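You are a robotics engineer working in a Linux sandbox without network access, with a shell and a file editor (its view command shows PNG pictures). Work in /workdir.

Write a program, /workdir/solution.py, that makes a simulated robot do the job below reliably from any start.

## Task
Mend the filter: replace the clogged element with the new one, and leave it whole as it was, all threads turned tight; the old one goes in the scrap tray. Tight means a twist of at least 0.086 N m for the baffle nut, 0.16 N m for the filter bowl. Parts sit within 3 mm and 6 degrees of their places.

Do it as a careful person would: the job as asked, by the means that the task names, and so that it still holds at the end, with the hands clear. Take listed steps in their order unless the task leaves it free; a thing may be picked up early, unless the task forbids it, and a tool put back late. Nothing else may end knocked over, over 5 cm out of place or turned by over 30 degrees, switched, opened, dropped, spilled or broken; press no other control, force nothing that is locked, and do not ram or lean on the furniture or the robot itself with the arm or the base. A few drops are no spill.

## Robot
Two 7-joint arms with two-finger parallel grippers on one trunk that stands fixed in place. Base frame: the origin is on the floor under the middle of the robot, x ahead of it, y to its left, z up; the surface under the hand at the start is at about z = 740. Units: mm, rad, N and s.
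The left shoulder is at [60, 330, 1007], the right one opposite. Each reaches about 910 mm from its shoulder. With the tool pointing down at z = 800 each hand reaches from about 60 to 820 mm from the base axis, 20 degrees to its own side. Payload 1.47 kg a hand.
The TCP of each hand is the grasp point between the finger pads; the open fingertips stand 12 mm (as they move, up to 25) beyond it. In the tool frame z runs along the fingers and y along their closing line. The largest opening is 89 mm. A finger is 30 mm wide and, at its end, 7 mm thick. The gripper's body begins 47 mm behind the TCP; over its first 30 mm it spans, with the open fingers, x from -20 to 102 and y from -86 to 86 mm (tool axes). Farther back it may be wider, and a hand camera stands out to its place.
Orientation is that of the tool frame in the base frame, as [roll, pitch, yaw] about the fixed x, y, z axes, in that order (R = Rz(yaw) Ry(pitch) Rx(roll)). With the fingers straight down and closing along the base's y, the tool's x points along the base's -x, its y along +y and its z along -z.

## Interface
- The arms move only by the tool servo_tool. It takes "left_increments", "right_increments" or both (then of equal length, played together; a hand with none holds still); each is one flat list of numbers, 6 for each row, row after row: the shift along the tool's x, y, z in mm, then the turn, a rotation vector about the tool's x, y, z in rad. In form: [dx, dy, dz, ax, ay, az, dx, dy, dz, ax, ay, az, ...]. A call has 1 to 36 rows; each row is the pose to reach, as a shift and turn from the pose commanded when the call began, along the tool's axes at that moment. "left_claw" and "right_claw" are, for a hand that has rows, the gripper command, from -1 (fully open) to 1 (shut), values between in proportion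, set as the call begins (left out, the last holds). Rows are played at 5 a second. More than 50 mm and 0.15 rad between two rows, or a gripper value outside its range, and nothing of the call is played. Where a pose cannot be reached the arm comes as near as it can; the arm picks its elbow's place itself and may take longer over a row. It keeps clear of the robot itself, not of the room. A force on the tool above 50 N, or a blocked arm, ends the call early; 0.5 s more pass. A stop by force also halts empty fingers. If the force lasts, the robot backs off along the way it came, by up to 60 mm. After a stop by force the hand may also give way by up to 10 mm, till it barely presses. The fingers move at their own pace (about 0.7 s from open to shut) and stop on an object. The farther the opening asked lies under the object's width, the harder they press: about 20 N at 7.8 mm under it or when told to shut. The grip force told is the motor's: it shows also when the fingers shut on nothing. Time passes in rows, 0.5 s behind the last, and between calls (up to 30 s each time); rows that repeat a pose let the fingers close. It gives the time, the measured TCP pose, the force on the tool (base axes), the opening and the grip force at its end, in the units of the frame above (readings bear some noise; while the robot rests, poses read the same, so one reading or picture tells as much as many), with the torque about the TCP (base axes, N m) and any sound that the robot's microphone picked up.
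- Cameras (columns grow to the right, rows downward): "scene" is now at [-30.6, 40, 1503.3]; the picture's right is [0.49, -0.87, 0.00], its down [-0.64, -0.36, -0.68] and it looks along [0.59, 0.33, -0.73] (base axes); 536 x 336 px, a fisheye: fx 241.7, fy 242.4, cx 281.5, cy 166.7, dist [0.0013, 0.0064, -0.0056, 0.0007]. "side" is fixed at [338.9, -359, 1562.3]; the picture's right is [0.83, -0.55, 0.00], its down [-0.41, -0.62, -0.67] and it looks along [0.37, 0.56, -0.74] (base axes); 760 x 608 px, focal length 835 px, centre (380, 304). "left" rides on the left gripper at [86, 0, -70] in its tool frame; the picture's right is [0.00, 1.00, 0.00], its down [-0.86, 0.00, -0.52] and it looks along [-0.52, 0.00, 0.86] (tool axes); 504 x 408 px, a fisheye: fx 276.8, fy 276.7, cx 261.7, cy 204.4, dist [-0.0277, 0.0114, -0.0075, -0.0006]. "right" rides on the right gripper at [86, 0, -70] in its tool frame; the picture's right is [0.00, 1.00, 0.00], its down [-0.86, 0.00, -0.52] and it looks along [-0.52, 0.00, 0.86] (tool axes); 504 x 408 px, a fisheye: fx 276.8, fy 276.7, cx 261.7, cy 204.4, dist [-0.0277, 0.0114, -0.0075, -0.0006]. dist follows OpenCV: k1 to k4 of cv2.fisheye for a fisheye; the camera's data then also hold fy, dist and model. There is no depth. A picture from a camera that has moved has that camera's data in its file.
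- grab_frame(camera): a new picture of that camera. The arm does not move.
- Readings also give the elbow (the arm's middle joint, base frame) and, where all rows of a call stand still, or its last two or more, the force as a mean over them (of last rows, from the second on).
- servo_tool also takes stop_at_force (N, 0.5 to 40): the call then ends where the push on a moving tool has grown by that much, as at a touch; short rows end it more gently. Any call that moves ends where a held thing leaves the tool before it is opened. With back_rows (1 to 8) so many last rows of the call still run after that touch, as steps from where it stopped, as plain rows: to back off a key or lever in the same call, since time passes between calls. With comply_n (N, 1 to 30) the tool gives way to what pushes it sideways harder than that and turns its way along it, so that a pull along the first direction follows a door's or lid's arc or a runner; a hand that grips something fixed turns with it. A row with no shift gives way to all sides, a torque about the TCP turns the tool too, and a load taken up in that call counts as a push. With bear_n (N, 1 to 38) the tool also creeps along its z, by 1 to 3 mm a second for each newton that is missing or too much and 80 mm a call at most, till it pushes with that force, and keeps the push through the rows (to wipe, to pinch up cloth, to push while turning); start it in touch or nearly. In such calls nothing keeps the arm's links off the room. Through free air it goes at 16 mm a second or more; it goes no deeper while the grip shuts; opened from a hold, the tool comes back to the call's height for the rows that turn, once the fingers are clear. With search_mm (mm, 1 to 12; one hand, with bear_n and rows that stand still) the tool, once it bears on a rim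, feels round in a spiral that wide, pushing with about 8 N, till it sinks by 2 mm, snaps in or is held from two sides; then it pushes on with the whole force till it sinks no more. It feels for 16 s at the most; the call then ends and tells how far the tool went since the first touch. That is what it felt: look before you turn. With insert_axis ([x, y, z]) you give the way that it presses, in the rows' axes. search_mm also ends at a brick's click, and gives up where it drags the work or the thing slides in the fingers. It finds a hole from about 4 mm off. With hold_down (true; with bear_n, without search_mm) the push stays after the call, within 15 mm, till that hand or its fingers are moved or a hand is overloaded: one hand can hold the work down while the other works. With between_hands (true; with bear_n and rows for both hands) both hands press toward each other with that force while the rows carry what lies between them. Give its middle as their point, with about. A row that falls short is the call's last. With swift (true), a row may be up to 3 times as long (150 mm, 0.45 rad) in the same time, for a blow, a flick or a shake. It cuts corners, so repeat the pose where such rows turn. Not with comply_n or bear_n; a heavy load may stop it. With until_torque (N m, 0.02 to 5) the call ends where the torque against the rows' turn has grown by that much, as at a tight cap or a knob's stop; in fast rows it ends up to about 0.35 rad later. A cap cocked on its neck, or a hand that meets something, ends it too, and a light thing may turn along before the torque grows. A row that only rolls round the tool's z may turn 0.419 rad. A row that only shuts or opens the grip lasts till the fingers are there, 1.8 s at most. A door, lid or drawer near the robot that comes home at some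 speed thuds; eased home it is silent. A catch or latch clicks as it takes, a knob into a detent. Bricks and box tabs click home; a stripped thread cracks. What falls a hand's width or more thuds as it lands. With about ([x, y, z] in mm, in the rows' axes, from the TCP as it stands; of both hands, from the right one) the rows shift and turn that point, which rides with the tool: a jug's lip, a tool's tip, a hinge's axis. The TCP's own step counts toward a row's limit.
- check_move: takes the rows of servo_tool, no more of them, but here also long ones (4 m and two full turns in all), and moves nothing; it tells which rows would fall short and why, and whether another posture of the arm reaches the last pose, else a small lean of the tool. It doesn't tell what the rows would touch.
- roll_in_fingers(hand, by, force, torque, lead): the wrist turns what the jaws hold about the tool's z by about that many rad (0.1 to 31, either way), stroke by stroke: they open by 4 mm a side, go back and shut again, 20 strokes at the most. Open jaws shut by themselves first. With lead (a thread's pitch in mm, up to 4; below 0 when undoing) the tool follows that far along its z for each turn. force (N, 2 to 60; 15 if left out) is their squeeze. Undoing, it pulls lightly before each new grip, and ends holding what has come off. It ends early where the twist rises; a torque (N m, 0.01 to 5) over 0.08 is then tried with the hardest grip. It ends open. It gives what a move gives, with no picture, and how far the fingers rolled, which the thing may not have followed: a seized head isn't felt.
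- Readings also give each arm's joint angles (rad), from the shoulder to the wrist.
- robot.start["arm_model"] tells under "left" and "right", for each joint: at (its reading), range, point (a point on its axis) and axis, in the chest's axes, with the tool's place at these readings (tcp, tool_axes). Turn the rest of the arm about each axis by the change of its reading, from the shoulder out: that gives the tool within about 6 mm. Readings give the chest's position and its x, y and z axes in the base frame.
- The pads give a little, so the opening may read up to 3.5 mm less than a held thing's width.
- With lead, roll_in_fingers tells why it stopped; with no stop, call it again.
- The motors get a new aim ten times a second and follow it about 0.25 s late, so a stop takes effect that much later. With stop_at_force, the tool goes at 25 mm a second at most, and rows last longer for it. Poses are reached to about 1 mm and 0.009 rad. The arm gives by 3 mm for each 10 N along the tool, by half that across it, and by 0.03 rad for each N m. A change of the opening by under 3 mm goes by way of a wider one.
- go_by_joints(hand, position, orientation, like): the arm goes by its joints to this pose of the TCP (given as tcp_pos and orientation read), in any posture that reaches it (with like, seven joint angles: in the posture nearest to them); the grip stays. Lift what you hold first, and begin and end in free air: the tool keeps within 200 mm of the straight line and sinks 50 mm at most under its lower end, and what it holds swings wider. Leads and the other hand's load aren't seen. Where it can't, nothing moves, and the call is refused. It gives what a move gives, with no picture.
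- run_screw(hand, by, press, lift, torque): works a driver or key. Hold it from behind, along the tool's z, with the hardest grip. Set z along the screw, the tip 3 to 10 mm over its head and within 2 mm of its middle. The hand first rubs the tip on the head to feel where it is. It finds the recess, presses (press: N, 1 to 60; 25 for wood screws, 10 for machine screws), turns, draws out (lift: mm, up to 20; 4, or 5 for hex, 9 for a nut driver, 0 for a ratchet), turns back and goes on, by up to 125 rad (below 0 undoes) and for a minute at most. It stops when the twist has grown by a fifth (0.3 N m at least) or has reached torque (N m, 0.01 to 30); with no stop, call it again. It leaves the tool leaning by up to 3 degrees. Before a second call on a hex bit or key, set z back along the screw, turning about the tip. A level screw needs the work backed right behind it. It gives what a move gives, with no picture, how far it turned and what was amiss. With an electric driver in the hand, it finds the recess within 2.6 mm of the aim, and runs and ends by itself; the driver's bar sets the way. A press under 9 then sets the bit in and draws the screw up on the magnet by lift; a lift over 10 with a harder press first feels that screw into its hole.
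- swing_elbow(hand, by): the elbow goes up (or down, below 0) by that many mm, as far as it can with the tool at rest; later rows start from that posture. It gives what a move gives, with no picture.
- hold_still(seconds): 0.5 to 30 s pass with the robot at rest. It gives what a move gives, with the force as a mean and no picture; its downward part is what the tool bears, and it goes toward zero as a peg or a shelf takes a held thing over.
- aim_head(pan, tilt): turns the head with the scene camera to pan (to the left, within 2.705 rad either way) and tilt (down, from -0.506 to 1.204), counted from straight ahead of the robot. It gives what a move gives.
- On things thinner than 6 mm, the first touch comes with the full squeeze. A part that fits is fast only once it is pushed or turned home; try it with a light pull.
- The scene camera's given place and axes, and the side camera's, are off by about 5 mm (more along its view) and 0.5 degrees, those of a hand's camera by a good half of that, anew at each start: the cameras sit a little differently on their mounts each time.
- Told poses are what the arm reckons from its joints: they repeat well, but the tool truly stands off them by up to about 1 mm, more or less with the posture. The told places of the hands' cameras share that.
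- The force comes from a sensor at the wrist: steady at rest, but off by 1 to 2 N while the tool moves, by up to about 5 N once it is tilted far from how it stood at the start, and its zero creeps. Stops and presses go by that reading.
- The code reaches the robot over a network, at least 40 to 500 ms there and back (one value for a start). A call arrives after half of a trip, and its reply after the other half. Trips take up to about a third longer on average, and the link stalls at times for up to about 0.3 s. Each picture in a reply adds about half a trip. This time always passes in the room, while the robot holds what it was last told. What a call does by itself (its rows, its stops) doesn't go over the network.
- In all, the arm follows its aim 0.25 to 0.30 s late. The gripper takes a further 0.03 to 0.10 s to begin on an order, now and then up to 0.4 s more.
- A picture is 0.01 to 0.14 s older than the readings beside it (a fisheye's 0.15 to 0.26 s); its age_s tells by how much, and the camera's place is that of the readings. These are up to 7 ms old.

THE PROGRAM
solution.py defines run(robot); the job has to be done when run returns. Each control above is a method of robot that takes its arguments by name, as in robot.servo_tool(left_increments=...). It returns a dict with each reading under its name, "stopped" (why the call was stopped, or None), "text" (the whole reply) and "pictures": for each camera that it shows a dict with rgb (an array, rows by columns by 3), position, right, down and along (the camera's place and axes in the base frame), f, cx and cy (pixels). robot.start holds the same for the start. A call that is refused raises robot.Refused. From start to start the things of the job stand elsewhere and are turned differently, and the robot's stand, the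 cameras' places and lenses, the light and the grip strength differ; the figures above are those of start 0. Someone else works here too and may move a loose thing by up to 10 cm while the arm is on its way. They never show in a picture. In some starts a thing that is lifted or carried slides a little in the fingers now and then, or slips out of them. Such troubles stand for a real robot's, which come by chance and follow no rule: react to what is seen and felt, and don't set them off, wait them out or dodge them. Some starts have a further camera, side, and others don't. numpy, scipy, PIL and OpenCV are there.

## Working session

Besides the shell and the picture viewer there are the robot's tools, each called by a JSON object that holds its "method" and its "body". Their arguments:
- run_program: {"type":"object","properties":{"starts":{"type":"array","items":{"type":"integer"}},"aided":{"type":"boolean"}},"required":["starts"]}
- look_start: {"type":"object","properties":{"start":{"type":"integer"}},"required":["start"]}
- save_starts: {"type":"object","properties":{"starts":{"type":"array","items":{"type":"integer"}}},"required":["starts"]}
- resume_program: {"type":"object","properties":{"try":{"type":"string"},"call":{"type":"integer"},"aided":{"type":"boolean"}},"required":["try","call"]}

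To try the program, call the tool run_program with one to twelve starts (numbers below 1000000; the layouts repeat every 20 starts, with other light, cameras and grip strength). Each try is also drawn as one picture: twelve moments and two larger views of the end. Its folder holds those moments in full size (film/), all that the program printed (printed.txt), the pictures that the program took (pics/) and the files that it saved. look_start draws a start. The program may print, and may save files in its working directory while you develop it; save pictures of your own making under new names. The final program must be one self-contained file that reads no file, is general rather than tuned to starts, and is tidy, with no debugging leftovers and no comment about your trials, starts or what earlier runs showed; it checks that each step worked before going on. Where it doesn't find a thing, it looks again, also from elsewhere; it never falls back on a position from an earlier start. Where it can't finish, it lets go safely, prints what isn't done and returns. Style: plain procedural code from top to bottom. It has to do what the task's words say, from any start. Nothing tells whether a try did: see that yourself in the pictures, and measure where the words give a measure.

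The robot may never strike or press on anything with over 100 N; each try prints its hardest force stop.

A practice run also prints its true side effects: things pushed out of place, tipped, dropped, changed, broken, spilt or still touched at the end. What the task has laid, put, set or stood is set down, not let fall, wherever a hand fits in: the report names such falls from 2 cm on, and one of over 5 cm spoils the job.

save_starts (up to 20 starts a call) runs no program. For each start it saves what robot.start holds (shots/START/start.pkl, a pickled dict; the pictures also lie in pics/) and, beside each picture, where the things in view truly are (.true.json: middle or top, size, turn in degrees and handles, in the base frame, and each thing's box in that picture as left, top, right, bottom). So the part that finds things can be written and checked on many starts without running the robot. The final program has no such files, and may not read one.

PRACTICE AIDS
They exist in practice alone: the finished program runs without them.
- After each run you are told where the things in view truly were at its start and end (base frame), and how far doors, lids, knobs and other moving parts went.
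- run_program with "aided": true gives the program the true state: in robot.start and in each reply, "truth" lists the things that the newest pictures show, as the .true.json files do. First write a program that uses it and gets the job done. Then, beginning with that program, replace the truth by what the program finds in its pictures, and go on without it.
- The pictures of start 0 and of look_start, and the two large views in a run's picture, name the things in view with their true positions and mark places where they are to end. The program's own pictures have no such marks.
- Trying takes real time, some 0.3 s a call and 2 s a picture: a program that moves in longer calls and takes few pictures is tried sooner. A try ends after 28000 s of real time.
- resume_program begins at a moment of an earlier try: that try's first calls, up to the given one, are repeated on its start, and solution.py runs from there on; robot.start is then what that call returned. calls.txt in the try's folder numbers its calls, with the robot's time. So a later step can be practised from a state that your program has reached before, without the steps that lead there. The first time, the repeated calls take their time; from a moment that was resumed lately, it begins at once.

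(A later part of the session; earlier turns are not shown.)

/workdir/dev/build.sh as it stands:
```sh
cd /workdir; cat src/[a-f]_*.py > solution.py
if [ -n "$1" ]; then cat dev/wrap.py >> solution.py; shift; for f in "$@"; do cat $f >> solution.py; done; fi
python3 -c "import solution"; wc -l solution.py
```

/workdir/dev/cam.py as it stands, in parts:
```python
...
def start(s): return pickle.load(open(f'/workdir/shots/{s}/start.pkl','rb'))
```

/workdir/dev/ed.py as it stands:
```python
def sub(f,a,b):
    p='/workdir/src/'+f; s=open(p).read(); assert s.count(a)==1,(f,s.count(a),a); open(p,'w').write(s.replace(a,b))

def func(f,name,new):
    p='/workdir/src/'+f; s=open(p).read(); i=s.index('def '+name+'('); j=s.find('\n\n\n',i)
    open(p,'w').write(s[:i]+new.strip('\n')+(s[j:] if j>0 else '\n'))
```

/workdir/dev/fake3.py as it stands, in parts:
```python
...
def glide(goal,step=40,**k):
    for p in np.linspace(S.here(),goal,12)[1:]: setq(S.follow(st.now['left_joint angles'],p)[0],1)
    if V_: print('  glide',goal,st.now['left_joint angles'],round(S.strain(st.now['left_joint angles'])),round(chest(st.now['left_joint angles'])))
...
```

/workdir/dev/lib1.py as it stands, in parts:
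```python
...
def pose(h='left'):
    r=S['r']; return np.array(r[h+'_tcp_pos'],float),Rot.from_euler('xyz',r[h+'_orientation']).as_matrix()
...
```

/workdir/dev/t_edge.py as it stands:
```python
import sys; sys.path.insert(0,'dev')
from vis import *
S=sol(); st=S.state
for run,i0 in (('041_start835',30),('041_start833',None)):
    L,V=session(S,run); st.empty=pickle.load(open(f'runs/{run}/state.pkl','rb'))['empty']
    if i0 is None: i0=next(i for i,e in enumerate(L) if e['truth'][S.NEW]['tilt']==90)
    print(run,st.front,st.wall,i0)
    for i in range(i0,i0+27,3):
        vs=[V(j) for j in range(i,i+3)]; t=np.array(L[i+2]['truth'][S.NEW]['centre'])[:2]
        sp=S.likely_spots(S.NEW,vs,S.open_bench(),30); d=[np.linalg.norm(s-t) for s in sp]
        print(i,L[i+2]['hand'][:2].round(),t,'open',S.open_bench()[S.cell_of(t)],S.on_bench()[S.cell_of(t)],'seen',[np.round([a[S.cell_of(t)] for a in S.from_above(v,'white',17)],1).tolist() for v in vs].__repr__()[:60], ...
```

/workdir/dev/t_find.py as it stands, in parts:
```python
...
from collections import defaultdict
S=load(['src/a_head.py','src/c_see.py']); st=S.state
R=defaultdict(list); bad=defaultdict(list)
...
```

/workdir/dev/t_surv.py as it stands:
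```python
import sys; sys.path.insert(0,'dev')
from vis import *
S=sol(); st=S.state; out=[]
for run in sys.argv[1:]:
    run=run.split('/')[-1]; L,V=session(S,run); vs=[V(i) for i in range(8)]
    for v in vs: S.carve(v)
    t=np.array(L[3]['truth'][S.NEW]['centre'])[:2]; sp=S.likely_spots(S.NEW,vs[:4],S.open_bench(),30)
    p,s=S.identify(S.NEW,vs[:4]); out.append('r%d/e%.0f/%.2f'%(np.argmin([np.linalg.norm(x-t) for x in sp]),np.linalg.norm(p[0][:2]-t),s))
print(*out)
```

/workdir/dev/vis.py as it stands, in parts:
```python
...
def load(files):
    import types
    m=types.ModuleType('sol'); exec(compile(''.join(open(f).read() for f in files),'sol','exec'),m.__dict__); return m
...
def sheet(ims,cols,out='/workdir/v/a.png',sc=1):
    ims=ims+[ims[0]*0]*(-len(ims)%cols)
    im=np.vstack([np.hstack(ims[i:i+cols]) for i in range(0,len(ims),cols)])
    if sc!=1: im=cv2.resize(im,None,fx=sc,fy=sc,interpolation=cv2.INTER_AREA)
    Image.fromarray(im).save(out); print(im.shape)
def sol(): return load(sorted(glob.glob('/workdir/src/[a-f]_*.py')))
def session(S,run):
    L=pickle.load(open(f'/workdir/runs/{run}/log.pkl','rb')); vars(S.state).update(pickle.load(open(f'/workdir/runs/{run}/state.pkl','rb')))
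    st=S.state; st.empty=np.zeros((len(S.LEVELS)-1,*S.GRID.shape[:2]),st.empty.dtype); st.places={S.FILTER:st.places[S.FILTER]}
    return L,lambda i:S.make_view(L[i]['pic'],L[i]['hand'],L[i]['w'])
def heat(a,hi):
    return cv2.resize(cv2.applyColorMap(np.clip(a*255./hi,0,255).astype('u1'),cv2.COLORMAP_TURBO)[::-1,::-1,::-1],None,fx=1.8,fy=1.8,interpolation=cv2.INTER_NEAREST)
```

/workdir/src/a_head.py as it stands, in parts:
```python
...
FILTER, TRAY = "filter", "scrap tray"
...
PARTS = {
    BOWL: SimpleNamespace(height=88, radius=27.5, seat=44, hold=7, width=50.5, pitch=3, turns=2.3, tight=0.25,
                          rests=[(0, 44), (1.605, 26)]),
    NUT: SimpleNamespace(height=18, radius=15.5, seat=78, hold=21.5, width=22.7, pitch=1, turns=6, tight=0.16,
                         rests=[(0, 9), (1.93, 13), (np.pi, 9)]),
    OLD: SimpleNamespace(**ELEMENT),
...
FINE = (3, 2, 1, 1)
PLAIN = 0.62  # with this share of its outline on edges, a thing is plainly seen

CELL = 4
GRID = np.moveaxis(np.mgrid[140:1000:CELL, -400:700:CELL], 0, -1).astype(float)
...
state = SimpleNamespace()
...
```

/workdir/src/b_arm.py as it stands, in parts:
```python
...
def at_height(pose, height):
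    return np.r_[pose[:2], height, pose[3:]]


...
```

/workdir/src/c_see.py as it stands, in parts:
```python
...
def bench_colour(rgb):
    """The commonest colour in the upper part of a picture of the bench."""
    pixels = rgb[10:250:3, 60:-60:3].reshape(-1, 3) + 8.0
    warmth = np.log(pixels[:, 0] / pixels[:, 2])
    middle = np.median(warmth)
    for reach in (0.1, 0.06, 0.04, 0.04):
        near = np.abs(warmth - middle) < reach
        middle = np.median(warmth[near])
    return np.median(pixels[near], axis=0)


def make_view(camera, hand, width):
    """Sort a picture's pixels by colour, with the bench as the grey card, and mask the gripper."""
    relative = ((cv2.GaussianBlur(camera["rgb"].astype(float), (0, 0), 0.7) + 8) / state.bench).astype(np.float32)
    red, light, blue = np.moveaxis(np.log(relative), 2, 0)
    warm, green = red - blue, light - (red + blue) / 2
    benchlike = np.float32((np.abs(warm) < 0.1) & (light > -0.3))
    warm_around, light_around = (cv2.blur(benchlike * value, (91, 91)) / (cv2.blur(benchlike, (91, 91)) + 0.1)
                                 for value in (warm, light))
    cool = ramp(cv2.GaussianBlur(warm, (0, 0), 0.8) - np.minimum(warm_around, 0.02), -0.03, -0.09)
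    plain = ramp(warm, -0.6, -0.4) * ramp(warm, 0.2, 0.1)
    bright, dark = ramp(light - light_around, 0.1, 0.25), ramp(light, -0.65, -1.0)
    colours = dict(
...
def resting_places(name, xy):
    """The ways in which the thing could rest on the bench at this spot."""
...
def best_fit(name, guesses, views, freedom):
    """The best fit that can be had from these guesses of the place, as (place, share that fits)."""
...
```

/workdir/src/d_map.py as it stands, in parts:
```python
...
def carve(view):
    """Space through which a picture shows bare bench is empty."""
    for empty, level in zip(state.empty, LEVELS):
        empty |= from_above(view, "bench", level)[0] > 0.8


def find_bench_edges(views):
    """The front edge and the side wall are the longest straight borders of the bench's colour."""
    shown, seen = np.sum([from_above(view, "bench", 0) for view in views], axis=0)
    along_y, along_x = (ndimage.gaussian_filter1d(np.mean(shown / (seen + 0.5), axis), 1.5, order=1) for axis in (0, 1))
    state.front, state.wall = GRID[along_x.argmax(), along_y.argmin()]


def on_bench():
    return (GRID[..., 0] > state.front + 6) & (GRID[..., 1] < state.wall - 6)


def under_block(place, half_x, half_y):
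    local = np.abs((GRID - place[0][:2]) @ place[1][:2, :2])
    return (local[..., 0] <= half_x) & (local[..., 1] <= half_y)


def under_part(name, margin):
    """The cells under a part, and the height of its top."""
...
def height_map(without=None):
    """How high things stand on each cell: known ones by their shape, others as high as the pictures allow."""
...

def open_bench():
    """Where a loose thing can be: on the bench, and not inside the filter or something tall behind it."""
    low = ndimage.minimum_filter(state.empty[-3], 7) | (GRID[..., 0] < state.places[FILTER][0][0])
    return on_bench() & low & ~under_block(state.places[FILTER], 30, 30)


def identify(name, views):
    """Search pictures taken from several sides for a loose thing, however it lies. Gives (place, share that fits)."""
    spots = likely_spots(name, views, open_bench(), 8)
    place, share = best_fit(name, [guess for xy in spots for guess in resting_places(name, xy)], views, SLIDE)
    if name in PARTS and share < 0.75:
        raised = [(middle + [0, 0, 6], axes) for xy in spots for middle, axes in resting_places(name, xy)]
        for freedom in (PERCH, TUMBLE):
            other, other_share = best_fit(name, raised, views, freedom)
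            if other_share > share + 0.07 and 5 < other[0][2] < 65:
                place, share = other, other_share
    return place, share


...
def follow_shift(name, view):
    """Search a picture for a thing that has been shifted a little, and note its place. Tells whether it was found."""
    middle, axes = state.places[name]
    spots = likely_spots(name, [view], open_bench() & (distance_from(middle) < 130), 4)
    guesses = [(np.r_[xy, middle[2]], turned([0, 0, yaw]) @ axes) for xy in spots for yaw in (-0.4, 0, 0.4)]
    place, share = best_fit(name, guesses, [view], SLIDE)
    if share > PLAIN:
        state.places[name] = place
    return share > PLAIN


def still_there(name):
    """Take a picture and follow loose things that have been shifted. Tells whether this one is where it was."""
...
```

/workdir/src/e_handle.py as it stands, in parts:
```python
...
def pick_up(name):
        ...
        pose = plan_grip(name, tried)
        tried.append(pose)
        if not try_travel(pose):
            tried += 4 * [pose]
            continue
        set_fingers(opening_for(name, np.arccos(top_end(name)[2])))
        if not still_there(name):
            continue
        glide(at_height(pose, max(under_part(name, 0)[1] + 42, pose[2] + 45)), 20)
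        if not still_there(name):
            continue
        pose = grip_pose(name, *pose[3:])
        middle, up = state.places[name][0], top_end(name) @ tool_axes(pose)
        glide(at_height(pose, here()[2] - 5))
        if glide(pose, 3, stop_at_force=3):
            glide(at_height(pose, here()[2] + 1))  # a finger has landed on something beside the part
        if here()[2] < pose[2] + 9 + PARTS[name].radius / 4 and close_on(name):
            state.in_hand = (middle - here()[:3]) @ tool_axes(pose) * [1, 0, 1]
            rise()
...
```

View /workdir/v/a.png

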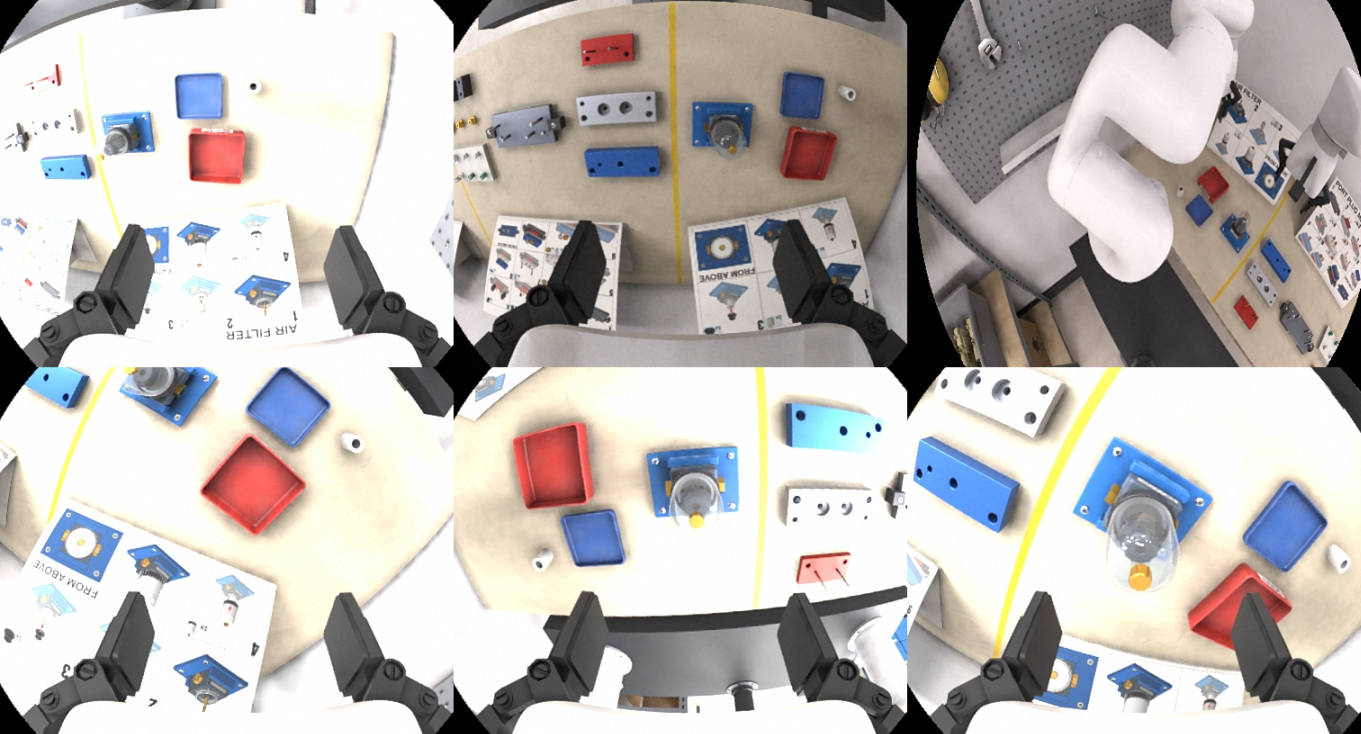

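```bash
cd /workdir; python - <<'E'
import sys; sys.path.insert(0,'dev')
from ed import *
sub('c_see.py','''    """The commonest colour in the upper part of a picture of the bench."""
    pixels = rgb[10:250:3, 60:-60:3].reshape(-1, 3) + 8.0
''','''    """The commonest light, unclipped colour in the upper part of a picture of the bench."""
    pixels = rgb[10:250:3, 60:-60:3].reshape(-1, 3) + 8.0
    brightness = pixels.max(axis=1)
    pixels = pixels[(brightness < CLIPPED) & (brightness > 0.8 * np.median(brightness))]
''')
sub('c_see.py','''    relative = ((cv2.GaussianBlur(camera["rgb"].astype(float), (0, 0), 0.7) + 8) / state.bench).astype(np.float32)
''','''    rgb = cv2.GaussianBlur(camera["rgb"].astype(float), (0, 0), 0.7) + 8
    relative = np.float32(rgb / state.bench)
    if state.bench.max() > 0.88 * CLIPPED:  # overexposed: the bench itself is clipped to white
        relative[(rgb.max(axis=2, keepdims=True) > CLIPPED) & (relative > 1)] = 1
''')
sub('a_head.py','''PLAIN = 0.62''','''CLIPPED = 258  # a pixel's value, raised by 8, from which it is burnt out
PLAIN = 0.62''')
sub('d_map.py','''    state.front, state.wall = GRID[along_x.argmax(), along_y.argmin()]''','''    beyond_arm = GRID[0, :, 1] > state.arm["point"][0, 1] + 150
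    state.front, state.wall = GRID[along_x.argmax(), np.argmin(along_y * beyond_arm)]''')
E
cat > dev/t_over.py <<'E'
import sys; sys.path.insert(0,'dev')
from vis import *
S=sol(); st=S.state; L,V=session(S,sys.argv[1]); print([S.bench_colour(e['pic']['rgb']).tolist() for e in L[:4]]); st.bench=S.bench_colour(L[0]['pic']['rgb'])
vs=[V(i) for i in range(8)]; S.find_bench_edges(vs); print(st.front,st.wall)
for v in vs: S.carve(v)
for n in(S.TRAY,S.NEW):
    p,s=S.identify(n,vs[:4]); t=np.array(L[3]['truth'][n]['centre']); print(n,p[0],round(s,2),t); p,s=S.best_fit(n,S.resting_places(n,t[:2]),vs[:4],S.SLIDE); print('  at truth',p[0],s)
def c(v): return (255*np.dstack([v.colours['white'],v.colours['bench']*.6,v.colours['black']])).astype('u1')
sheet([c(vs[0]),c(vs[1]),cv2.resize(heat(S.height_map(),280),(504,408))],3,sc=.8)
E
python dev/t_over.py 044_start356715
```

```text
[[240.0, 223.0, 201.0], [241.0, 224.0, 201.0], [177.0, 202.0, 241.0], [240.0, 222.0, 198.0]]
212.0 636.0
scrap tray [500.06 280.18  15.  ] 0.9 [501. 282. 755.]
  at truth [500.05 280.18  15.  ] 0.896701638755542
new element [665.87 378.72  12.5 ] 0.39 [356. 351. 757.]
  at truth [355.36 347.33  17.  ] 0.41617166933276195
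(326, 1210, 3)
```

View /workdir/v/a.png

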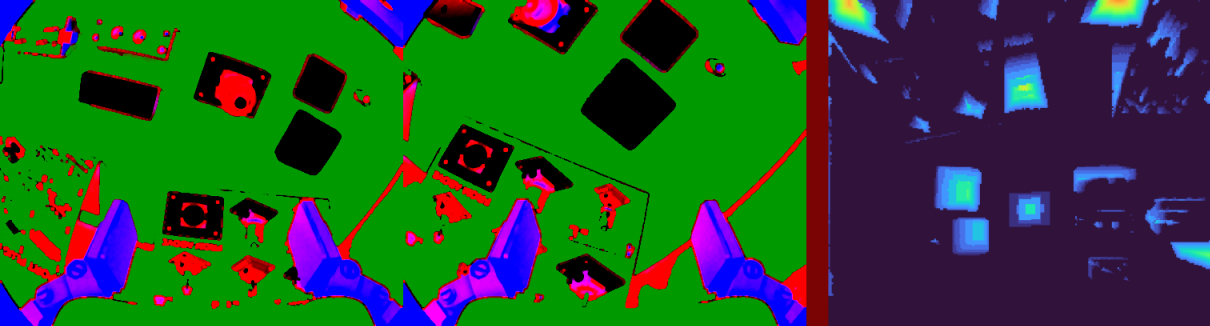

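```bash
cd /workdir; python - <<'E'
import sys; sys.path.insert(0,'dev')
from ed import *
sub('c_see.py','''  # overexposed: the bench itself is clipped to white
        relative[(rgb.max(axis=2, keepdims=True) > CLIPPED) & (relative > 1)] = 1
''','''  # overexposed: broad burnt-out areas are bench
        pale = (relative.min(axis=2) > 0.9) & ((rgb.max(axis=2) > CLIPPED) | (relative[..., 2] < 1.1))
        broad = cv2.morphologyEx(np.uint8(pale), cv2.MORPH_OPEN, cv2.getStructuringElement(cv2.MORPH_ELLIPSE, (31, 31)))
        relative[(broad > 0) & (relative[..., 2] > 1)] = 1
''')
E
python dev/t_over.py 044_start356715
```

```text
[[240.0, 223.0, 201.0], [241.0, 224.0, 201.0], [177.0, 202.0, 241.0], [240.0, 222.0, 198.0]]
212.0 636.0
scrap tray [500.05 280.07  15.  ] 0.9 [501. 282. 755.]
  at truth [500.05 280.07  15.  ] 0.8992972465217401
new element [355.39 350.83  17.  ] 0.87 [356. 351. 757.]
  at truth [355.4  350.82  17.  ] 0.8666821798893378
(326, 1210, 3)
```

View /workdir/v/a.png

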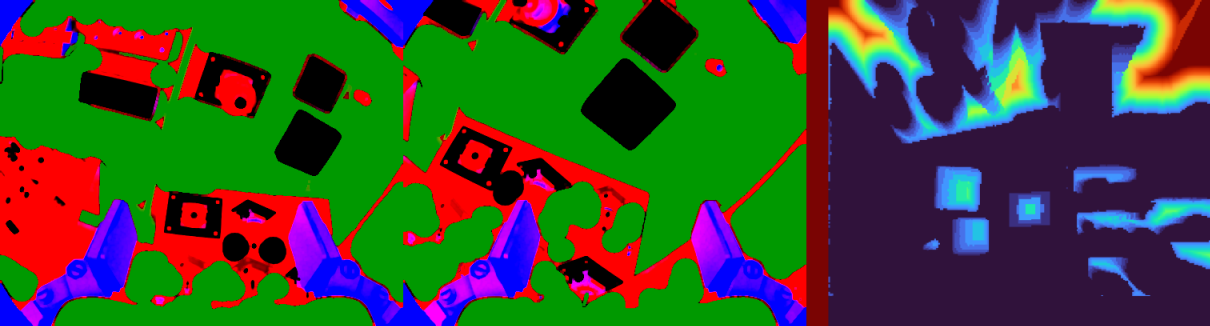

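```bash
cd /workdir; python - <<'E'
import sys; sys.path.insert(0,'dev')
from vis import *
S=sol(); O=load(['dev/final_v3.py']); R=[]
for d in sorted(glob.glob('runs/0[2-4]*')):
    f=[x for x in sorted(glob.glob(d+'/pics/*_left.png')) if '000_' not in x]
    if len(f)>15 and '356715' not in d:
        im=np.array(Image.open(f[0]).convert('RGB')); a,b=S.bench_colour(im),O.bench_colour(im); R.append([np.abs(a-b).max(),np.log(a[0]/a[2]),np.log(a[0]/a[2])-np.log(b[0]/b[2]),a.max()])
print(len(R)); print(np.percentile(R,[0,5,50,95,100],axis=0).round(3).tolist())
import json
for f in sorted(glob.glob('runs/043_start301210/pics/*_left.json'))[-5:]:
    j=json.load(open(f)); print(f[-13:],j['position'],j['right'])
E
sh dev/build.sh dev
```

```text
109
[[1.0, 0.054, -0.011, 137.0], [1.0, 0.107, -0.009, 141.8], [2.0, 0.195, -0.002, 167.0], [3.0, 0.294, 0.005, 204.4], [4.0, 0.358, 0.007, 226.0]]
330_left.json [565.0, 502.7, 1039.7] [0.5153, -0.857, 0.0037]
334_left.json [415.1, 111.1, 1040.1] [-0.3857, 0.9226, -0.0008]
336_left.json [492.4, -22.0, 1039.9] [-0.9998, 0.0193, -0.0008]
339_left.json [578.7, 96.3, 1039.6] [-0.205, -0.9788, -0.0021]
345_left.json [553.1, 171.6, 945.2] [0.8585, 0.5127, 0.0012]
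1296 solution.py
```

{"method": "run_program", "body": {"starts": [356715], "aided": true}}

```text
start 356715: the program ran to its end; ended at 661 s after 366 calls; force stops 0; side effects: none; picture: runs/045_start356715/film.png
truly, at the start (base frame, mm): new element middle [356.0, 351.0, 757.0], turned 63.0 degrees; baffle nut middle [448.0, 90.0, 827.0], turned -90.0 degrees; filter bowl middle [448.0, 90.0, 828.0], turned -90.0 degrees; clogged element middle [448.0, 90.0, 801.0], turned -90.0 degrees; scrap tray top [501.0, 282.0, 744.0], turned -94.0 degrees; spares tray middle [378.0, 250.0, 746.0], turned -90.0 degrees; core plate middle [408.0, -113.0, 749.0], turned -90.0 degrees; scrap tray middle [501.0, 282.0, 755.0], turned -94.0 degrees; ejector plate middle [293.0, -123.0, 772.0], turned -90.0 degrees; cavity plate middle [523.0, -113.0, 751.0], turned -90.0 degrees
truly, at the end (base frame, mm): new element middle [448.0, 90.0, 801.0], turned -66.0 degrees; baffle nut middle [448.0, 90.0, 827.0], turned -88.0 degrees; filter bowl middle [448.0, 90.0, 828.0], turned 152.0 degrees; clogged element middle [500.0, 280.0, 761.0], turned -51.0 degrees; scrap tray top [501.0, 282.0, 744.0], turned -94.0 degrees; spares tray middle [378.0, 250.0, 746.0], turned -90.0 degrees; scrap tray middle [501.0, 282.0, 755.0], turned -94.0 degrees; core plate middle [408.0, -113.0, 749.0], turned -90.0 degrees; cavity plate middle [523.0, -113.0, 751.0], turned -90.0 degrees; ejector plate middle [293.0, -123.0, 772.0], turned -90.0 degrees; spacer block middle [293.0, -523.0, 757.0], turned -90.0 degrees; leaflet middle [757.0, 247.0, 873.0], turned -79.0 degrees; spacer block middle [293.0, -593.0, 757.0], turned -90.0 degrees; pin holder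 middle [508.0, -583.0, 754.0], turned -90.0 degrees
['The baffle nut is tight at 0.17 N m.', 'The filter bowl is tight at 0.28 N m.', 'The filter is mended.'] calls 366 pics 25 {'out': 362, 'F': 7, 'dq': 0.16} 0.01 0.3 -0.3 0.53 lean-0.30 0.43 M0.17 -0.1 M0.28 0.0
```

```bash
cd /workdir; python - <<'E'
import sys; sys.path.insert(0,'dev')
from ed import *
sub('c_see.py','''    brightness = pixels.max(axis=1)
    pixels = pixels[(brightness < CLIPPED) & (brightness > 0.8 * np.median(brightness))]
''','''    pixels = pixels[(pixels.max(axis=1) < CLIPPED) & (pixels[:, 0] > 0.8 * np.median(pixels[:, 0]))]
''')
sub('c_see.py','0.88 * CLIPPED','0.9 * CLIPPED')
E
python dev/t_over.py 044_start356715 | head -5; tail -12 runs/043_start301210/calls.txt | tr '\n' ';'; cat > solution.py <<'E'
def run(robot):
    print([l for l in robot.start['text'].split('\n') if not l.startswith(('right','chest','head'))])
E
```

```text
[[240.0, 223.0, 201.0], [241.0, 224.0, 201.0], [238.0, 221.0, 199.0], [240.0, 222.0, 198.0]]
212.0 636.0
scrap tray [500.05 280.07  15.  ] 0.9 [501. 282. 755.]
  at truth [500.05 280.07  15.  ] 0.8992972465217401
new element [355.39 350.83  17.  ] 0.87 [356. 351. 757.]
292 511.8 s servo_tool;293 512.2 s grab_frame;294 515.3 s go_by_joints;295 516.5 s go_by_joints;296 520.7 s servo_tool;297 522.0 s servo_tool;298 523.1 s servo_tool;299 523.5 s grab_frame;300 526.0 s servo_tool;301 527.2 s servo_tool;302 528.6 s servo_tool;303 529.8 s servo_tool;
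```

{"method": "resume_program", "body": {"try": "043_start301210", "call": 300, "aided": true}}

```text
start 301210: the program ran to its end; ended at 526 s after 0 calls; force stops 0; side effects: filter bowl is still touched; picture: runs/046_start301210/film.png
truly, at the start (base frame, mm): new element middle [437.0, 163.0, 757.0], turned 56.0 degrees; baffle nut middle [498.0, 90.0, 827.0], turned -90.0 degrees; filter bowl middle [498.0, 90.0, 828.0], turned -90.0 degrees; clogged element middle [498.0, 90.0, 801.0], turned -90.0 degrees; scrap tray top [613.0, 197.0, 744.0], turned -110.0 degrees; spares tray middle [428.0, 250.0, 746.0], turned -90.0 degrees; ejector plate middle [343.0, -123.0, 772.0], turned -90.0 degrees; core plate middle [458.0, -113.0, 749.0], turned -90.0 degrees; cavity plate middle [573.0, -113.0, 751.0], turned -90.0 degrees; scrap tray middle [613.0, 197.0, 755.0], turned -110.0 degrees
truly, at the end (base frame, mm): new element middle [192.0, 62.0, 58.0], turned -131.0 degrees; baffle nut middle [385.0, 32.0, 749.0], turned 77.0 degrees; filter bowl middle [618.0, 65.0, 784.0], turned -51.0 degrees; clogged element middle [612.0, 195.0, 761.0], turned -52.0 degrees; scrap tray top [613.0, 197.0, 744.0], turned -110.0 degrees; scrap tray middle [613.0, 197.0, 755.0], turned -110.0 degrees; cavity plate middle [573.0, -113.0, 751.0], turned -90.0 degrees; core plate middle [458.0, -113.0, 749.0], turned -90.0 degrees; spares tray middle [428.0, 250.0, 746.0], turned -90.0 degrees; leaflet middle [808.0, 316.0, 873.0], turned -92.0 degrees; ejector plate middle [343.0, -123.0, 772.0], turned -90.0 degrees; spacer block middle [343.0, -523.0, 757.0], turned -90.0 degrees; spacer block middle [343.0, -593.0, 757.0],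 turned -90.0 degrees
['time: 526.0', 'left_tcp_pos: [609.6, 79.0, 833.3]', 'left_orientation: [-3.133, 0.369, 2.114]', 'left_contact_force: [-7.7, -1.6, 28.5]', 'left_moment: [-0.43, 0.31, 0.02]', 'left_width: 42.5', 'left_grasp_force: 9.0', 'left_joint angles: [1.367, 0.995, -1.286, 1.847, 1.449, 1.131, 1.662]', 'left_elbow: [160.8, 92.1, 1153.9]', "left joints allow a turn about the tool's z of: [4.712, -1.396]"]
```

```bash
cd /workdir; python - <<'E'
import sys; sys.path.insert(0,'dev')
from ed import *
func('d_map.py','open_bench','''
def open_bench(name):
    """Where a loose thing can be: on the bench, not inside another part, the filter or something tall behind it."""
    low = ndimage.minimum_filter(state.empty[-3], 7) | (GRID[..., 0] < state.places[FILTER][0][0])
    taken = [under_part(other, CELL)[0] for other in PARTS if other != name and other in state.places]
    return on_bench() & low & ~np.any([under_block(state.places[FILTER], 30, 30), *taken], axis=0)
''')
sub('d_map.py','views, open_bench(), 8)','views, open_bench(name), 8)')
sub('d_map.py','[view], open_bench() &','[view], open_bench(name) &')
sub('e_handle.py','''        glide(at_height(pose, max(under_part(name, 0)[1] + 42, pose[2] + 45)), 20)
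        if not still_there(name):
''','''        close_above = at_height(pose, max(under_part(name, 0)[1] + 42, pose[2] + 45))
        if glide(close_above, 5, stop_at_force=6) or not still_there(name):
''')
E
sed -i 's/open_bench()/open_bench(S.NEW)/g' dev/t_surv.py dev/t_edge.py; python dev/t_surv.py $(cut -d' ' -f1-9 dev/runs20.txt); sh dev/build.sh; awk 'length>120' solution.py; cp solution.py dev/final_v4.py
```

```text
r0/e1/0.87 r0/e1/0.80 r0/e0/0.78 r2/e2/0.77 r1/e1/0.78 r0/e1/0.84 r0/e0/0.85 r0/e0/0.87 r5/e2/0.82
1236 solution.py
```

{"method": "run_program", "body": {"starts": [401320,412441,423562,434683,445704,456825,467946,478067,489188,490209], "aided": false}}

```text
start 401320: the program ran to its end; ended at 572 s after 300 calls; force stops 0; side effects: none; picture: runs/047_start401320/film.png
truly, at the start (base frame, mm): new element middle [557.0, 135.0, 757.0], turned 149.0 degrees; baffle nut middle [548.0, 40.0, 827.0], turned -90.0 degrees; filter bowl middle [548.0, 40.0, 828.0], turned -90.0 degrees; clogged element middle [548.0, 40.0, 801.0], turned -90.0 degrees; scrap tray top [691.0, 201.0, 744.0], turned -123.0 degrees; ejector plate middle [393.0, -173.0, 772.0], turned -90.0 degrees; spares tray middle [478.0, 200.0, 746.0], turned -90.0 degrees; core plate middle [508.0, -163.0, 749.0], turned -90.0 degrees; cavity plate middle [623.0, -163.0, 751.0], turned -90.0 degrees; scrap tray middle [691.0, 201.0, 755.0], turned -123.0 degrees
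truly, at the end (base frame, mm): new element middle [548.0, 40.0, 801.0], turned 47.0 degrees; baffle nut middle [548.0, 40.0, 827.0], turned 36.0 degrees; filter bowl middle [548.0, 40.0, 828.0], turned 146.0 degrees; clogged element middle [691.0, 200.0, 761.0], turned -48.0 degrees; scrap tray top [691.0, 201.0, 744.0], turned -123.0 degrees; spares tray middle [478.0, 200.0, 746.0], turned -90.0 degrees; core plate middle [508.0, -163.0, 749.0], turned -90.0 degrees; cavity plate middle [623.0, -163.0, 751.0], turned -90.0 degrees; scrap tray middle [691.0, 201.0, 755.0], turned -123.0 degrees; ejector plate middle [393.0, -173.0, 772.0], turned -90.0 degrees; spacer block middle [393.0, -573.0, 757.0], turned -90.0 degrees; leaflet middle [894.0, 254.0, 873.0], turned -91.0 degrees; spacer block middle [393.0, -643.0, 757.0], turned -90.0 degrees
The baffle nut is tight at 0.20 N m.
The filter bowl is tight at 0.28 N m.
The filter is mended.

start 412441: the program ran to its end; ended at 604 s after 306 calls; force stops 0; side effects: none; picture: runs/047_start412441/film.png
truly, at the start (base frame, mm): new element middle [465.0, 55.0, 757.0], turned 52.0 degrees; baffle nut middle [548.0, -10.0, 827.0], turned -90.0 degrees; filter bowl middle [548.0, -10.0, 828.0], turned -90.0 degrees; clogged element middle [548.0, -10.0, 801.0], turned -90.0 degrees; scrap tray top [639.0, 139.0, 744.0], turned -62.0 degrees; spares tray middle [478.0, 150.0, 746.0], turned -90.0 degrees; ejector plate middle [393.0, -223.0, 772.0], turned -90.0 degrees; scrap tray middle [639.0, 139.0, 755.0], turned -62.0 degrees; core plate middle [508.0, -213.0, 749.0], turned -90.0 degrees
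truly, at the end (base frame, mm): new element middle [548.0, -9.0, 801.0], turned -17.0 degrees; baffle nut middle [548.0, -10.0, 827.0], turned 15.0 degrees; filter bowl middle [548.0, -10.0, 828.0], turned 139.0 degrees; clogged element middle [639.0, 138.0, 761.0], turned -25.0 degrees; scrap tray top [639.0, 139.0, 744.0], turned -62.0 degrees; scrap tray middle [639.0, 139.0, 755.0], turned -62.0 degrees; spares tray middle [478.0, 150.0, 746.0], turned -90.0 degrees; core plate middle [508.0, -213.0, 749.0], turned -90.0 degrees; cavity plate middle [623.0, -213.0, 751.0], turned -90.0 degrees; ejector plate middle [393.0, -223.0, 772.0], turned -90.0 degrees; leaflet middle [903.0, 89.0, 873.0], turned -85.0 degrees; spacer block middle [393.0, -623.0, 757.0], turned -90.0 degrees
The baffle nut is tight at 0.23 N m.
The filter bowl is tight at 0.27 N m.
The filter is mended.

start 423562: the program ran to its end; ended at 629 s after 303 calls; force stops 0; side effects: none; picture: runs/047_start423562/film.png
truly, at the start (base frame, mm): new element middle [640.0, -2.0, 757.0], turned 135.0 degrees; baffle nut middle [548.0, -10.0, 827.0], turned -90.0 degrees; filter bowl middle [548.0, -10.0, 828.0], turned -90.0 degrees; clogged element middle [548.0, -10.0, 801.0], turned -90.0 degrees; scrap tray top [623.0, 165.0, 744.0], turned -77.0 degrees; spares tray middle [478.0, 150.0, 746.0], turned -90.0 degrees; ejector plate middle [393.0, -223.0, 772.0], turned -90.0 degrees; core plate middle [508.0, -213.0, 749.0], turned -90.0 degrees; scrap tray middle [623.0, 165.0, 755.0], turned -77.0 degrees; cavity plate middle [623.0, -213.0, 751.0], turned -90.0 degrees
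truly, at the end (base frame, mm): new element middle [548.0, -11.0, 801.0], turned 106.0 degrees; baffle nut middle [548.0, -10.0, 827.0], turned 55.0 degrees; filter bowl middle [548.0, -10.0, 828.0], turned 135.0 degrees; clogged element middle [622.0, 164.0, 761.0], turned -14.0 degrees; scrap tray top [623.0, 165.0, 744.0], turned -77.0 degrees; spares tray middle [478.0, 150.0, 746.0], turned -90.0 degrees; scrap tray middle [623.0, 165.0, 755.0], turned -77.0 degrees; core plate middle [508.0, -213.0, 749.0], turned -90.0 degrees; cavity plate middle [623.0, -213.0, 751.0], turned -90.0 degrees; ejector plate middle [393.0, -223.0, 772.0], turned -90.0 degrees; leaflet middle [877.0, 55.0, 873.0], turned -81.0 degrees; spacer block middle [393.0, -623.0, 757.0], turned -90.0 degrees
The baffle nut is tight at 0.17 N m.
The filter bowl is tight at 0.27 N m.
The filter is mended.

start 434683: the program ran to its end; ended at 591 s after 304 calls; force stops 0; side effects: none; picture: runs/047_start434683/film.png
truly, at the start (base frame, mm): new element middle [446.0, -36.0, 757.0], turned -135.0 degrees; baffle nut middle [548.0, -10.0, 827.0], turned -90.0 degrees; filter bowl middle [548.0, -10.0, 828.0], turned -90.0 degrees; clogged element middle [548.0, -10.0, 801.0], turned -90.0 degrees; scrap tray top [609.0, 180.0, 744.0], turned -82.0 degrees; ejector plate middle [393.0, -223.0, 772.0], turned -90.0 degrees; core plate middle [508.0, -213.0, 749.0], turned -90.0 degrees; spares tray middle [478.0, 150.0, 746.0], turned -90.0 degrees
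truly, at the end (base frame, mm): new element middle [548.0, -10.0, 801.0], turned -172.0 degrees; baffle nut middle [548.0, -10.0, 827.0], turned 34.0 degrees; filter bowl middle [548.0, -10.0, 828.0], turned 99.0 degrees; clogged element middle [609.0, 179.0, 761.0], turned -36.0 degrees; scrap tray top [609.0, 180.0, 744.0], turned -82.0 degrees; spares tray middle [478.0, 150.0, 746.0], turned -90.0 degrees; scrap tray middle [609.0, 180.0, 755.0], turned -82.0 degrees; core plate middle [508.0, -213.0, 749.0], turned -90.0 degrees; leaflet middle [805.0, 94.0, 873.0], turned -90.0 degrees; cavity plate middle [623.0, -213.0, 751.0], turned -90.0 degrees; ejector plate middle [393.0, -223.0, 772.0], turned -90.0 degrees; spacer block middle [393.0, -623.0, 757.0], turned -90.0 degrees
The baffle nut is tight at 0.17 N m.
The filter bowl is tight at 0.29 N m.
The filter is mended.

start 445704: the program ran to its end; ended at 645 s after 303 calls; force stops 0; side effects: none; picture: runs/047_start445704/film.png
truly, at the start (base frame, mm): new element middle [466.0, -21.0, 757.0], turned 116.0 degrees; baffle nut middle [548.0, -10.0, 827.0], turned -90.0 degrees; filter bowl middle [548.0, -10.0, 828.0], turned -90.0 degrees; clogged element middle [548.0, -10.0, 801.0], turned -90.0 degrees; scrap tray top [622.0, 168.0, 744.0], turned -118.0 degrees; ejector plate middle [393.0, -223.0, 772.0], turned -90.0 degrees; core plate middle [508.0, -213.0, 749.0], turned -90.0 degrees; cavity plate middle [623.0, -213.0, 751.0], turned -90.0 degrees; spares tray middle [478.0, 150.0, 746.0], turned -90.0 degrees
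truly, at the end (base frame, mm): new element middle [548.0, -10.0, 801.0], turned 122.0 degrees; baffle nut middle [548.0, -10.0, 827.0], turned 23.0 degrees; filter bowl middle [548.0, -10.0, 828.0], turned 174.0 degrees; clogged element middle [622.0, 166.0, 761.0], turned -48.0 degrees; scrap tray top [622.0, 168.0, 744.0], turned -118.0 degrees; spares tray middle [478.0, 150.0, 746.0], turned -90.0 degrees; scrap tray middle [622.0, 168.0, 755.0], turned -118.0 degrees; core plate middle [508.0, -213.0, 749.0], turned -90.0 degrees; cavity plate middle [623.0, -213.0, 751.0], turned -90.0 degrees; ejector plate middle [393.0, -223.0, 772.0], turned -90.0 degrees; leaflet middle [820.0, 194.0, 873.0], turned -87.0 degrees; spacer block middle [393.0, -623.0, 757.0], turned -90.0 degrees
The baffle nut is tight at 0.16 N m.
The filter bowl is tight at 0.25 N m.
The filter is mended.

start 456825: the program ran to its end; ended at 572 s after 300 calls; force stops 0; side effects: none; picture: runs/047_start456825/film.png
truly, at the start (base frame, mm): new element middle [669.0, 38.0, 757.0], turned -111.0 degrees; baffle nut middle [548.0, -10.0, 827.0], turned -90.0 degrees; filter bowl middle [548.0, -10.0, 828.0], turned -90.0 degrees; clogged element middle [548.0, -10.0, 801.0], turned -90.0 degrees; scrap tray top [649.0, 190.0, 744.0], turned -87.0 degrees; ejector plate middle [393.0, -223.0, 772.0], turned -90.0 degrees; core plate middle [508.0, -213.0, 749.0], turned -90.0 degrees; spares tray middle [478.0, 150.0, 746.0], turned -90.0 degrees
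truly, at the end (base frame, mm): new element middle [548.0, -10.0, 801.0], turned -155.0 degrees; baffle nut middle [548.0, -10.0, 827.0], turned 0.0 degrees; filter bowl middle [548.0, -10.0, 828.0], turned 138.0 degrees; clogged element middle [649.0, 190.0, 761.0], turned -34.0 degrees; scrap tray top [649.0, 190.0, 744.0], turned -87.0 degrees; spares tray middle [478.0, 150.0, 746.0], turned -90.0 degrees; core plate middle [508.0, -213.0, 749.0], turned -90.0 degrees; cavity plate middle [623.0, -213.0, 751.0], turned -90.0 degrees; scrap tray middle [649.0, 190.0, 755.0], turned -87.0 degrees; leaflet middle [849.0, 73.0, 873.0], turned -86.0 degrees; ejector plate middle [393.0, -223.0, 772.0], turned -90.0 degrees; spacer block middle [393.0, -623.0, 757.0], turned -90.0 degrees
The baffle nut is tight at 0.17 N m.
The filter bowl is tight at 0.25 N m.
The filter is mended.

start 467946: the program ran to its end; ended at 649 s after 311 calls; force stops 0; side effects: none; picture: runs/047_start467946/film.png
truly, at the start (base frame, mm): new element middle [398.0, 52.0, 757.0], turned -177.0 degrees; baffle nut middle [498.0, 40.0, 827.0], turned -90.0 degrees; filter bowl middle [498.0, 40.0, 828.0], turned -90.0 degrees; clogged element middle [498.0, 40.0, 801.0], turned -90.0 degrees; scrap tray top [585.0, 210.0, 744.0], turned -103.0 degrees; spares tray middle [428.0, 200.0, 746.0], turned -90.0 degrees; scrap tray middle [585.0, 210.0, 755.0], turned -103.0 degrees; ejector plate middle [343.0, -173.0, 772.0], turned -90.0 degrees; core plate middle [458.0, -163.0, 749.0], turned -90.0 degrees; cavity plate middle [573.0, -163.0, 751.0], turned -90.0 degrees
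truly, at the end (base frame, mm): new element middle [498.0, 40.0, 801.0], turned 166.0 degrees; baffle nut middle [498.0, 40.0, 827.0], turned 7.0 degrees; filter bowl middle [498.0, 40.0, 828.0], turned 133.0 degrees; clogged element middle [585.0, 209.0, 761.0], turned -46.0 degrees; scrap tray top [585.0, 210.0, 744.0], turned -103.0 degrees; spares tray middle [428.0, 200.0, 746.0], turned -90.0 degrees; scrap tray middle [585.0, 210.0, 755.0], turned -103.0 degrees; core plate middle [458.0, -163.0, 749.0], turned -90.0 degrees; cavity plate middle [573.0, -163.0, 751.0], turned -90.0 degrees; ejector plate middle [343.0, -173.0, 772.0], turned -90.0 degrees; spacer block middle [343.0, -573.0, 757.0], turned -90.0 degrees; leaflet middle [828.0, 285.0, 873.0], turned -74.0 degrees; spacer block middle [343.0, -643.0, 757.0], turned -90.0 degrees
The baffle nut is tight at 0.19 N m.
The filter bowl is tight at 0.25 N m.
The filter is mended.

start 478067: the program ran to its end; ended at 641 s after 308 calls; force stops 0; side effects: none; picture: runs/047_start478067/film.png
truly, at the start (base frame, mm): new element middle [376.0, 22.0, 757.0], turned 68.0 degrees; baffle nut middle [498.0, -10.0, 827.0], turned -90.0 degrees; filter bowl middle [498.0, -10.0, 828.0], turned -90.0 degrees; clogged element middle [498.0, -10.0, 801.0], turned -90.0 degrees; scrap tray top [594.0, 158.0, 744.0], turned -120.0 degrees; spares tray middle [428.0, 150.0, 746.0], turned -90.0 degrees; scrap tray middle [594.0, 158.0, 755.0], turned -120.0 degrees; ejector plate middle [343.0, -223.0, 772.0], turned -90.0 degrees; core plate middle [458.0, -213.0, 749.0], turned -90.0 degrees; cavity plate middle [573.0, -213.0, 751.0], turned -90.0 degrees
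truly, at the end (base frame, mm): new element middle [498.0, -10.0, 801.0], turned 17.0 degrees; baffle nut middle [498.0, -10.0, 827.0], turned 21.0 degrees; filter bowl middle [498.0, -10.0, 828.0], turned 136.0 degrees; clogged element middle [595.0, 158.0, 761.0], turned -20.0 degrees; scrap tray top [594.0, 158.0, 744.0], turned -120.0 degrees; spares tray middle [428.0, 150.0, 746.0], turned -90.0 degrees; scrap tray middle [594.0, 158.0, 755.0], turned -120.0 degrees; core plate middle [458.0, -213.0, 749.0], turned -90.0 degrees; cavity plate middle [573.0, -213.0, 751.0], turned -90.0 degrees; ejector plate middle [343.0, -223.0, 772.0], turned -90.0 degrees; leaflet middle [812.0, 220.0, 873.0], turned -88.0 degrees; spacer block middle [343.0, -623.0, 757.0], turned -90.0 degrees
The baffle nut is tight at 0.18 N m.
The filter bowl is tight at 0.25 N m.
The filter is mended.

start 489188: the program ran to its end; ended at 727 s after 343 calls; force stops 0; side effects: none; picture: runs/047_start489188/film.png
truly, at the start (base frame, mm): new element middle [611.0, 73.0, 757.0], turned -69.0 degrees; baffle nut middle [498.0, 40.0, 827.0], turned -90.0 degrees; filter bowl middle [498.0, 40.0, 828.0], turned -90.0 degrees; clogged element middle [498.0, 40.0, 801.0], turned -90.0 degrees; scrap tray top [570.0, 212.0, 744.0], turned -98.0 degrees; spares tray middle [428.0, 200.0, 746.0], turned -90.0 degrees; ejector plate middle [343.0, -173.0, 772.0], turned -90.0 degrees; core plate middle [458.0, -163.0, 749.0], turned -90.0 degrees; scrap tray middle [570.0, 212.0, 755.0], turned -98.0 degrees; cavity plate middle [573.0, -163.0, 751.0], turned -90.0 degrees; leaflet middle [762.0, 218.0, 873.0], turned -93.0 degrees
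truly, at the end (base frame, mm): new element middle [498.0, 40.0, 801.0], turned 8.0 degrees; baffle nut middle [498.0, 40.0, 827.0], turned 123.0 degrees; filter bowl middle [498.0, 40.0, 828.0], turned 132.0 degrees; clogged element middle [571.0, 210.0, 761.0], turned -47.0 degrees; scrap tray top [570.0, 212.0, 744.0], turned -98.0 degrees; spares tray middle [428.0, 200.0, 746.0], turned -90.0 degrees; scrap tray middle [570.0, 212.0, 755.0], turned -98.0 degrees; core plate middle [458.0, -163.0, 749.0], turned -90.0 degrees; cavity plate middle [573.0, -163.0, 751.0], turned -90.0 degrees; leaflet middle [762.0, 218.0, 873.0], turned -93.0 degrees; ejector plate middle [343.0, -173.0, 772.0], turned -90.0 degrees; spacer block middle [343.0, -573.0, 757.0], turned -90.0 degrees; spacer block middle [343.0, -643.0, 757.0], turned -90.0 degrees
The baffle nut is tight at 0.16 N m.
The filter bowl is tight at 0.27 N m.
The filter is mended.

start 490209: the program ran to its end; ended at 603 s after 308 calls; force stops 0; side effects: none; picture: runs/047_start490209/film.png
truly, at the start (base frame, mm): new element middle [389.0, -23.0, 757.0], turned 113.0 degrees; baffle nut middle [498.0, -10.0, 827.0], turned -90.0 degrees; filter bowl middle [498.0, -10.0, 828.0], turned -90.0 degrees; clogged element middle [498.0, -10.0, 801.0], turned -90.0 degrees; scrap tray top [608.0, 128.0, 744.0], turned -106.0 degrees; spares tray middle [428.0, 150.0, 746.0], turned -90.0 degrees; scrap tray middle [608.0, 128.0, 755.0], turned -106.0 degrees; ejector plate middle [343.0, -223.0, 772.0], turned -90.0 degrees; core plate middle [458.0, -213.0, 749.0], turned -90.0 degrees; cavity plate middle [573.0, -213.0, 751.0], turned -90.0 degrees
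truly, at the end (base frame, mm): new element middle [498.0, -10.0, 801.0], turned 66.0 degrees; baffle nut middle [498.0, -10.0, 827.0], turned 21.0 degrees; filter bowl middle [498.0, -10.0, 828.0], turned 138.0 degrees; clogged element middle [607.0, 127.0, 761.0], turned -38.0 degrees; scrap tray top [608.0, 128.0, 744.0], turned -106.0 degrees; scrap tray middle [608.0, 128.0, 755.0], turned -106.0 degrees; spares tray middle [428.0, 150.0, 746.0], turned -90.0 degrees; core plate middle [458.0, -213.0, 749.0], turned -90.0 degrees; cavity plate middle [573.0, -213.0, 751.0], turned -90.0 degrees; ejector plate middle [343.0, -223.0, 772.0], turned -90.0 degrees; leaflet middle [823.0, 84.0, 873.0], turned -98.0 degrees; spacer block middle [343.0, -623.0, 757.0], turned -90.0 degrees
The baffle nut is tight at 0.18 N m.
The filter bowl is tight at 0.25 N m.
The filter is mended.
```

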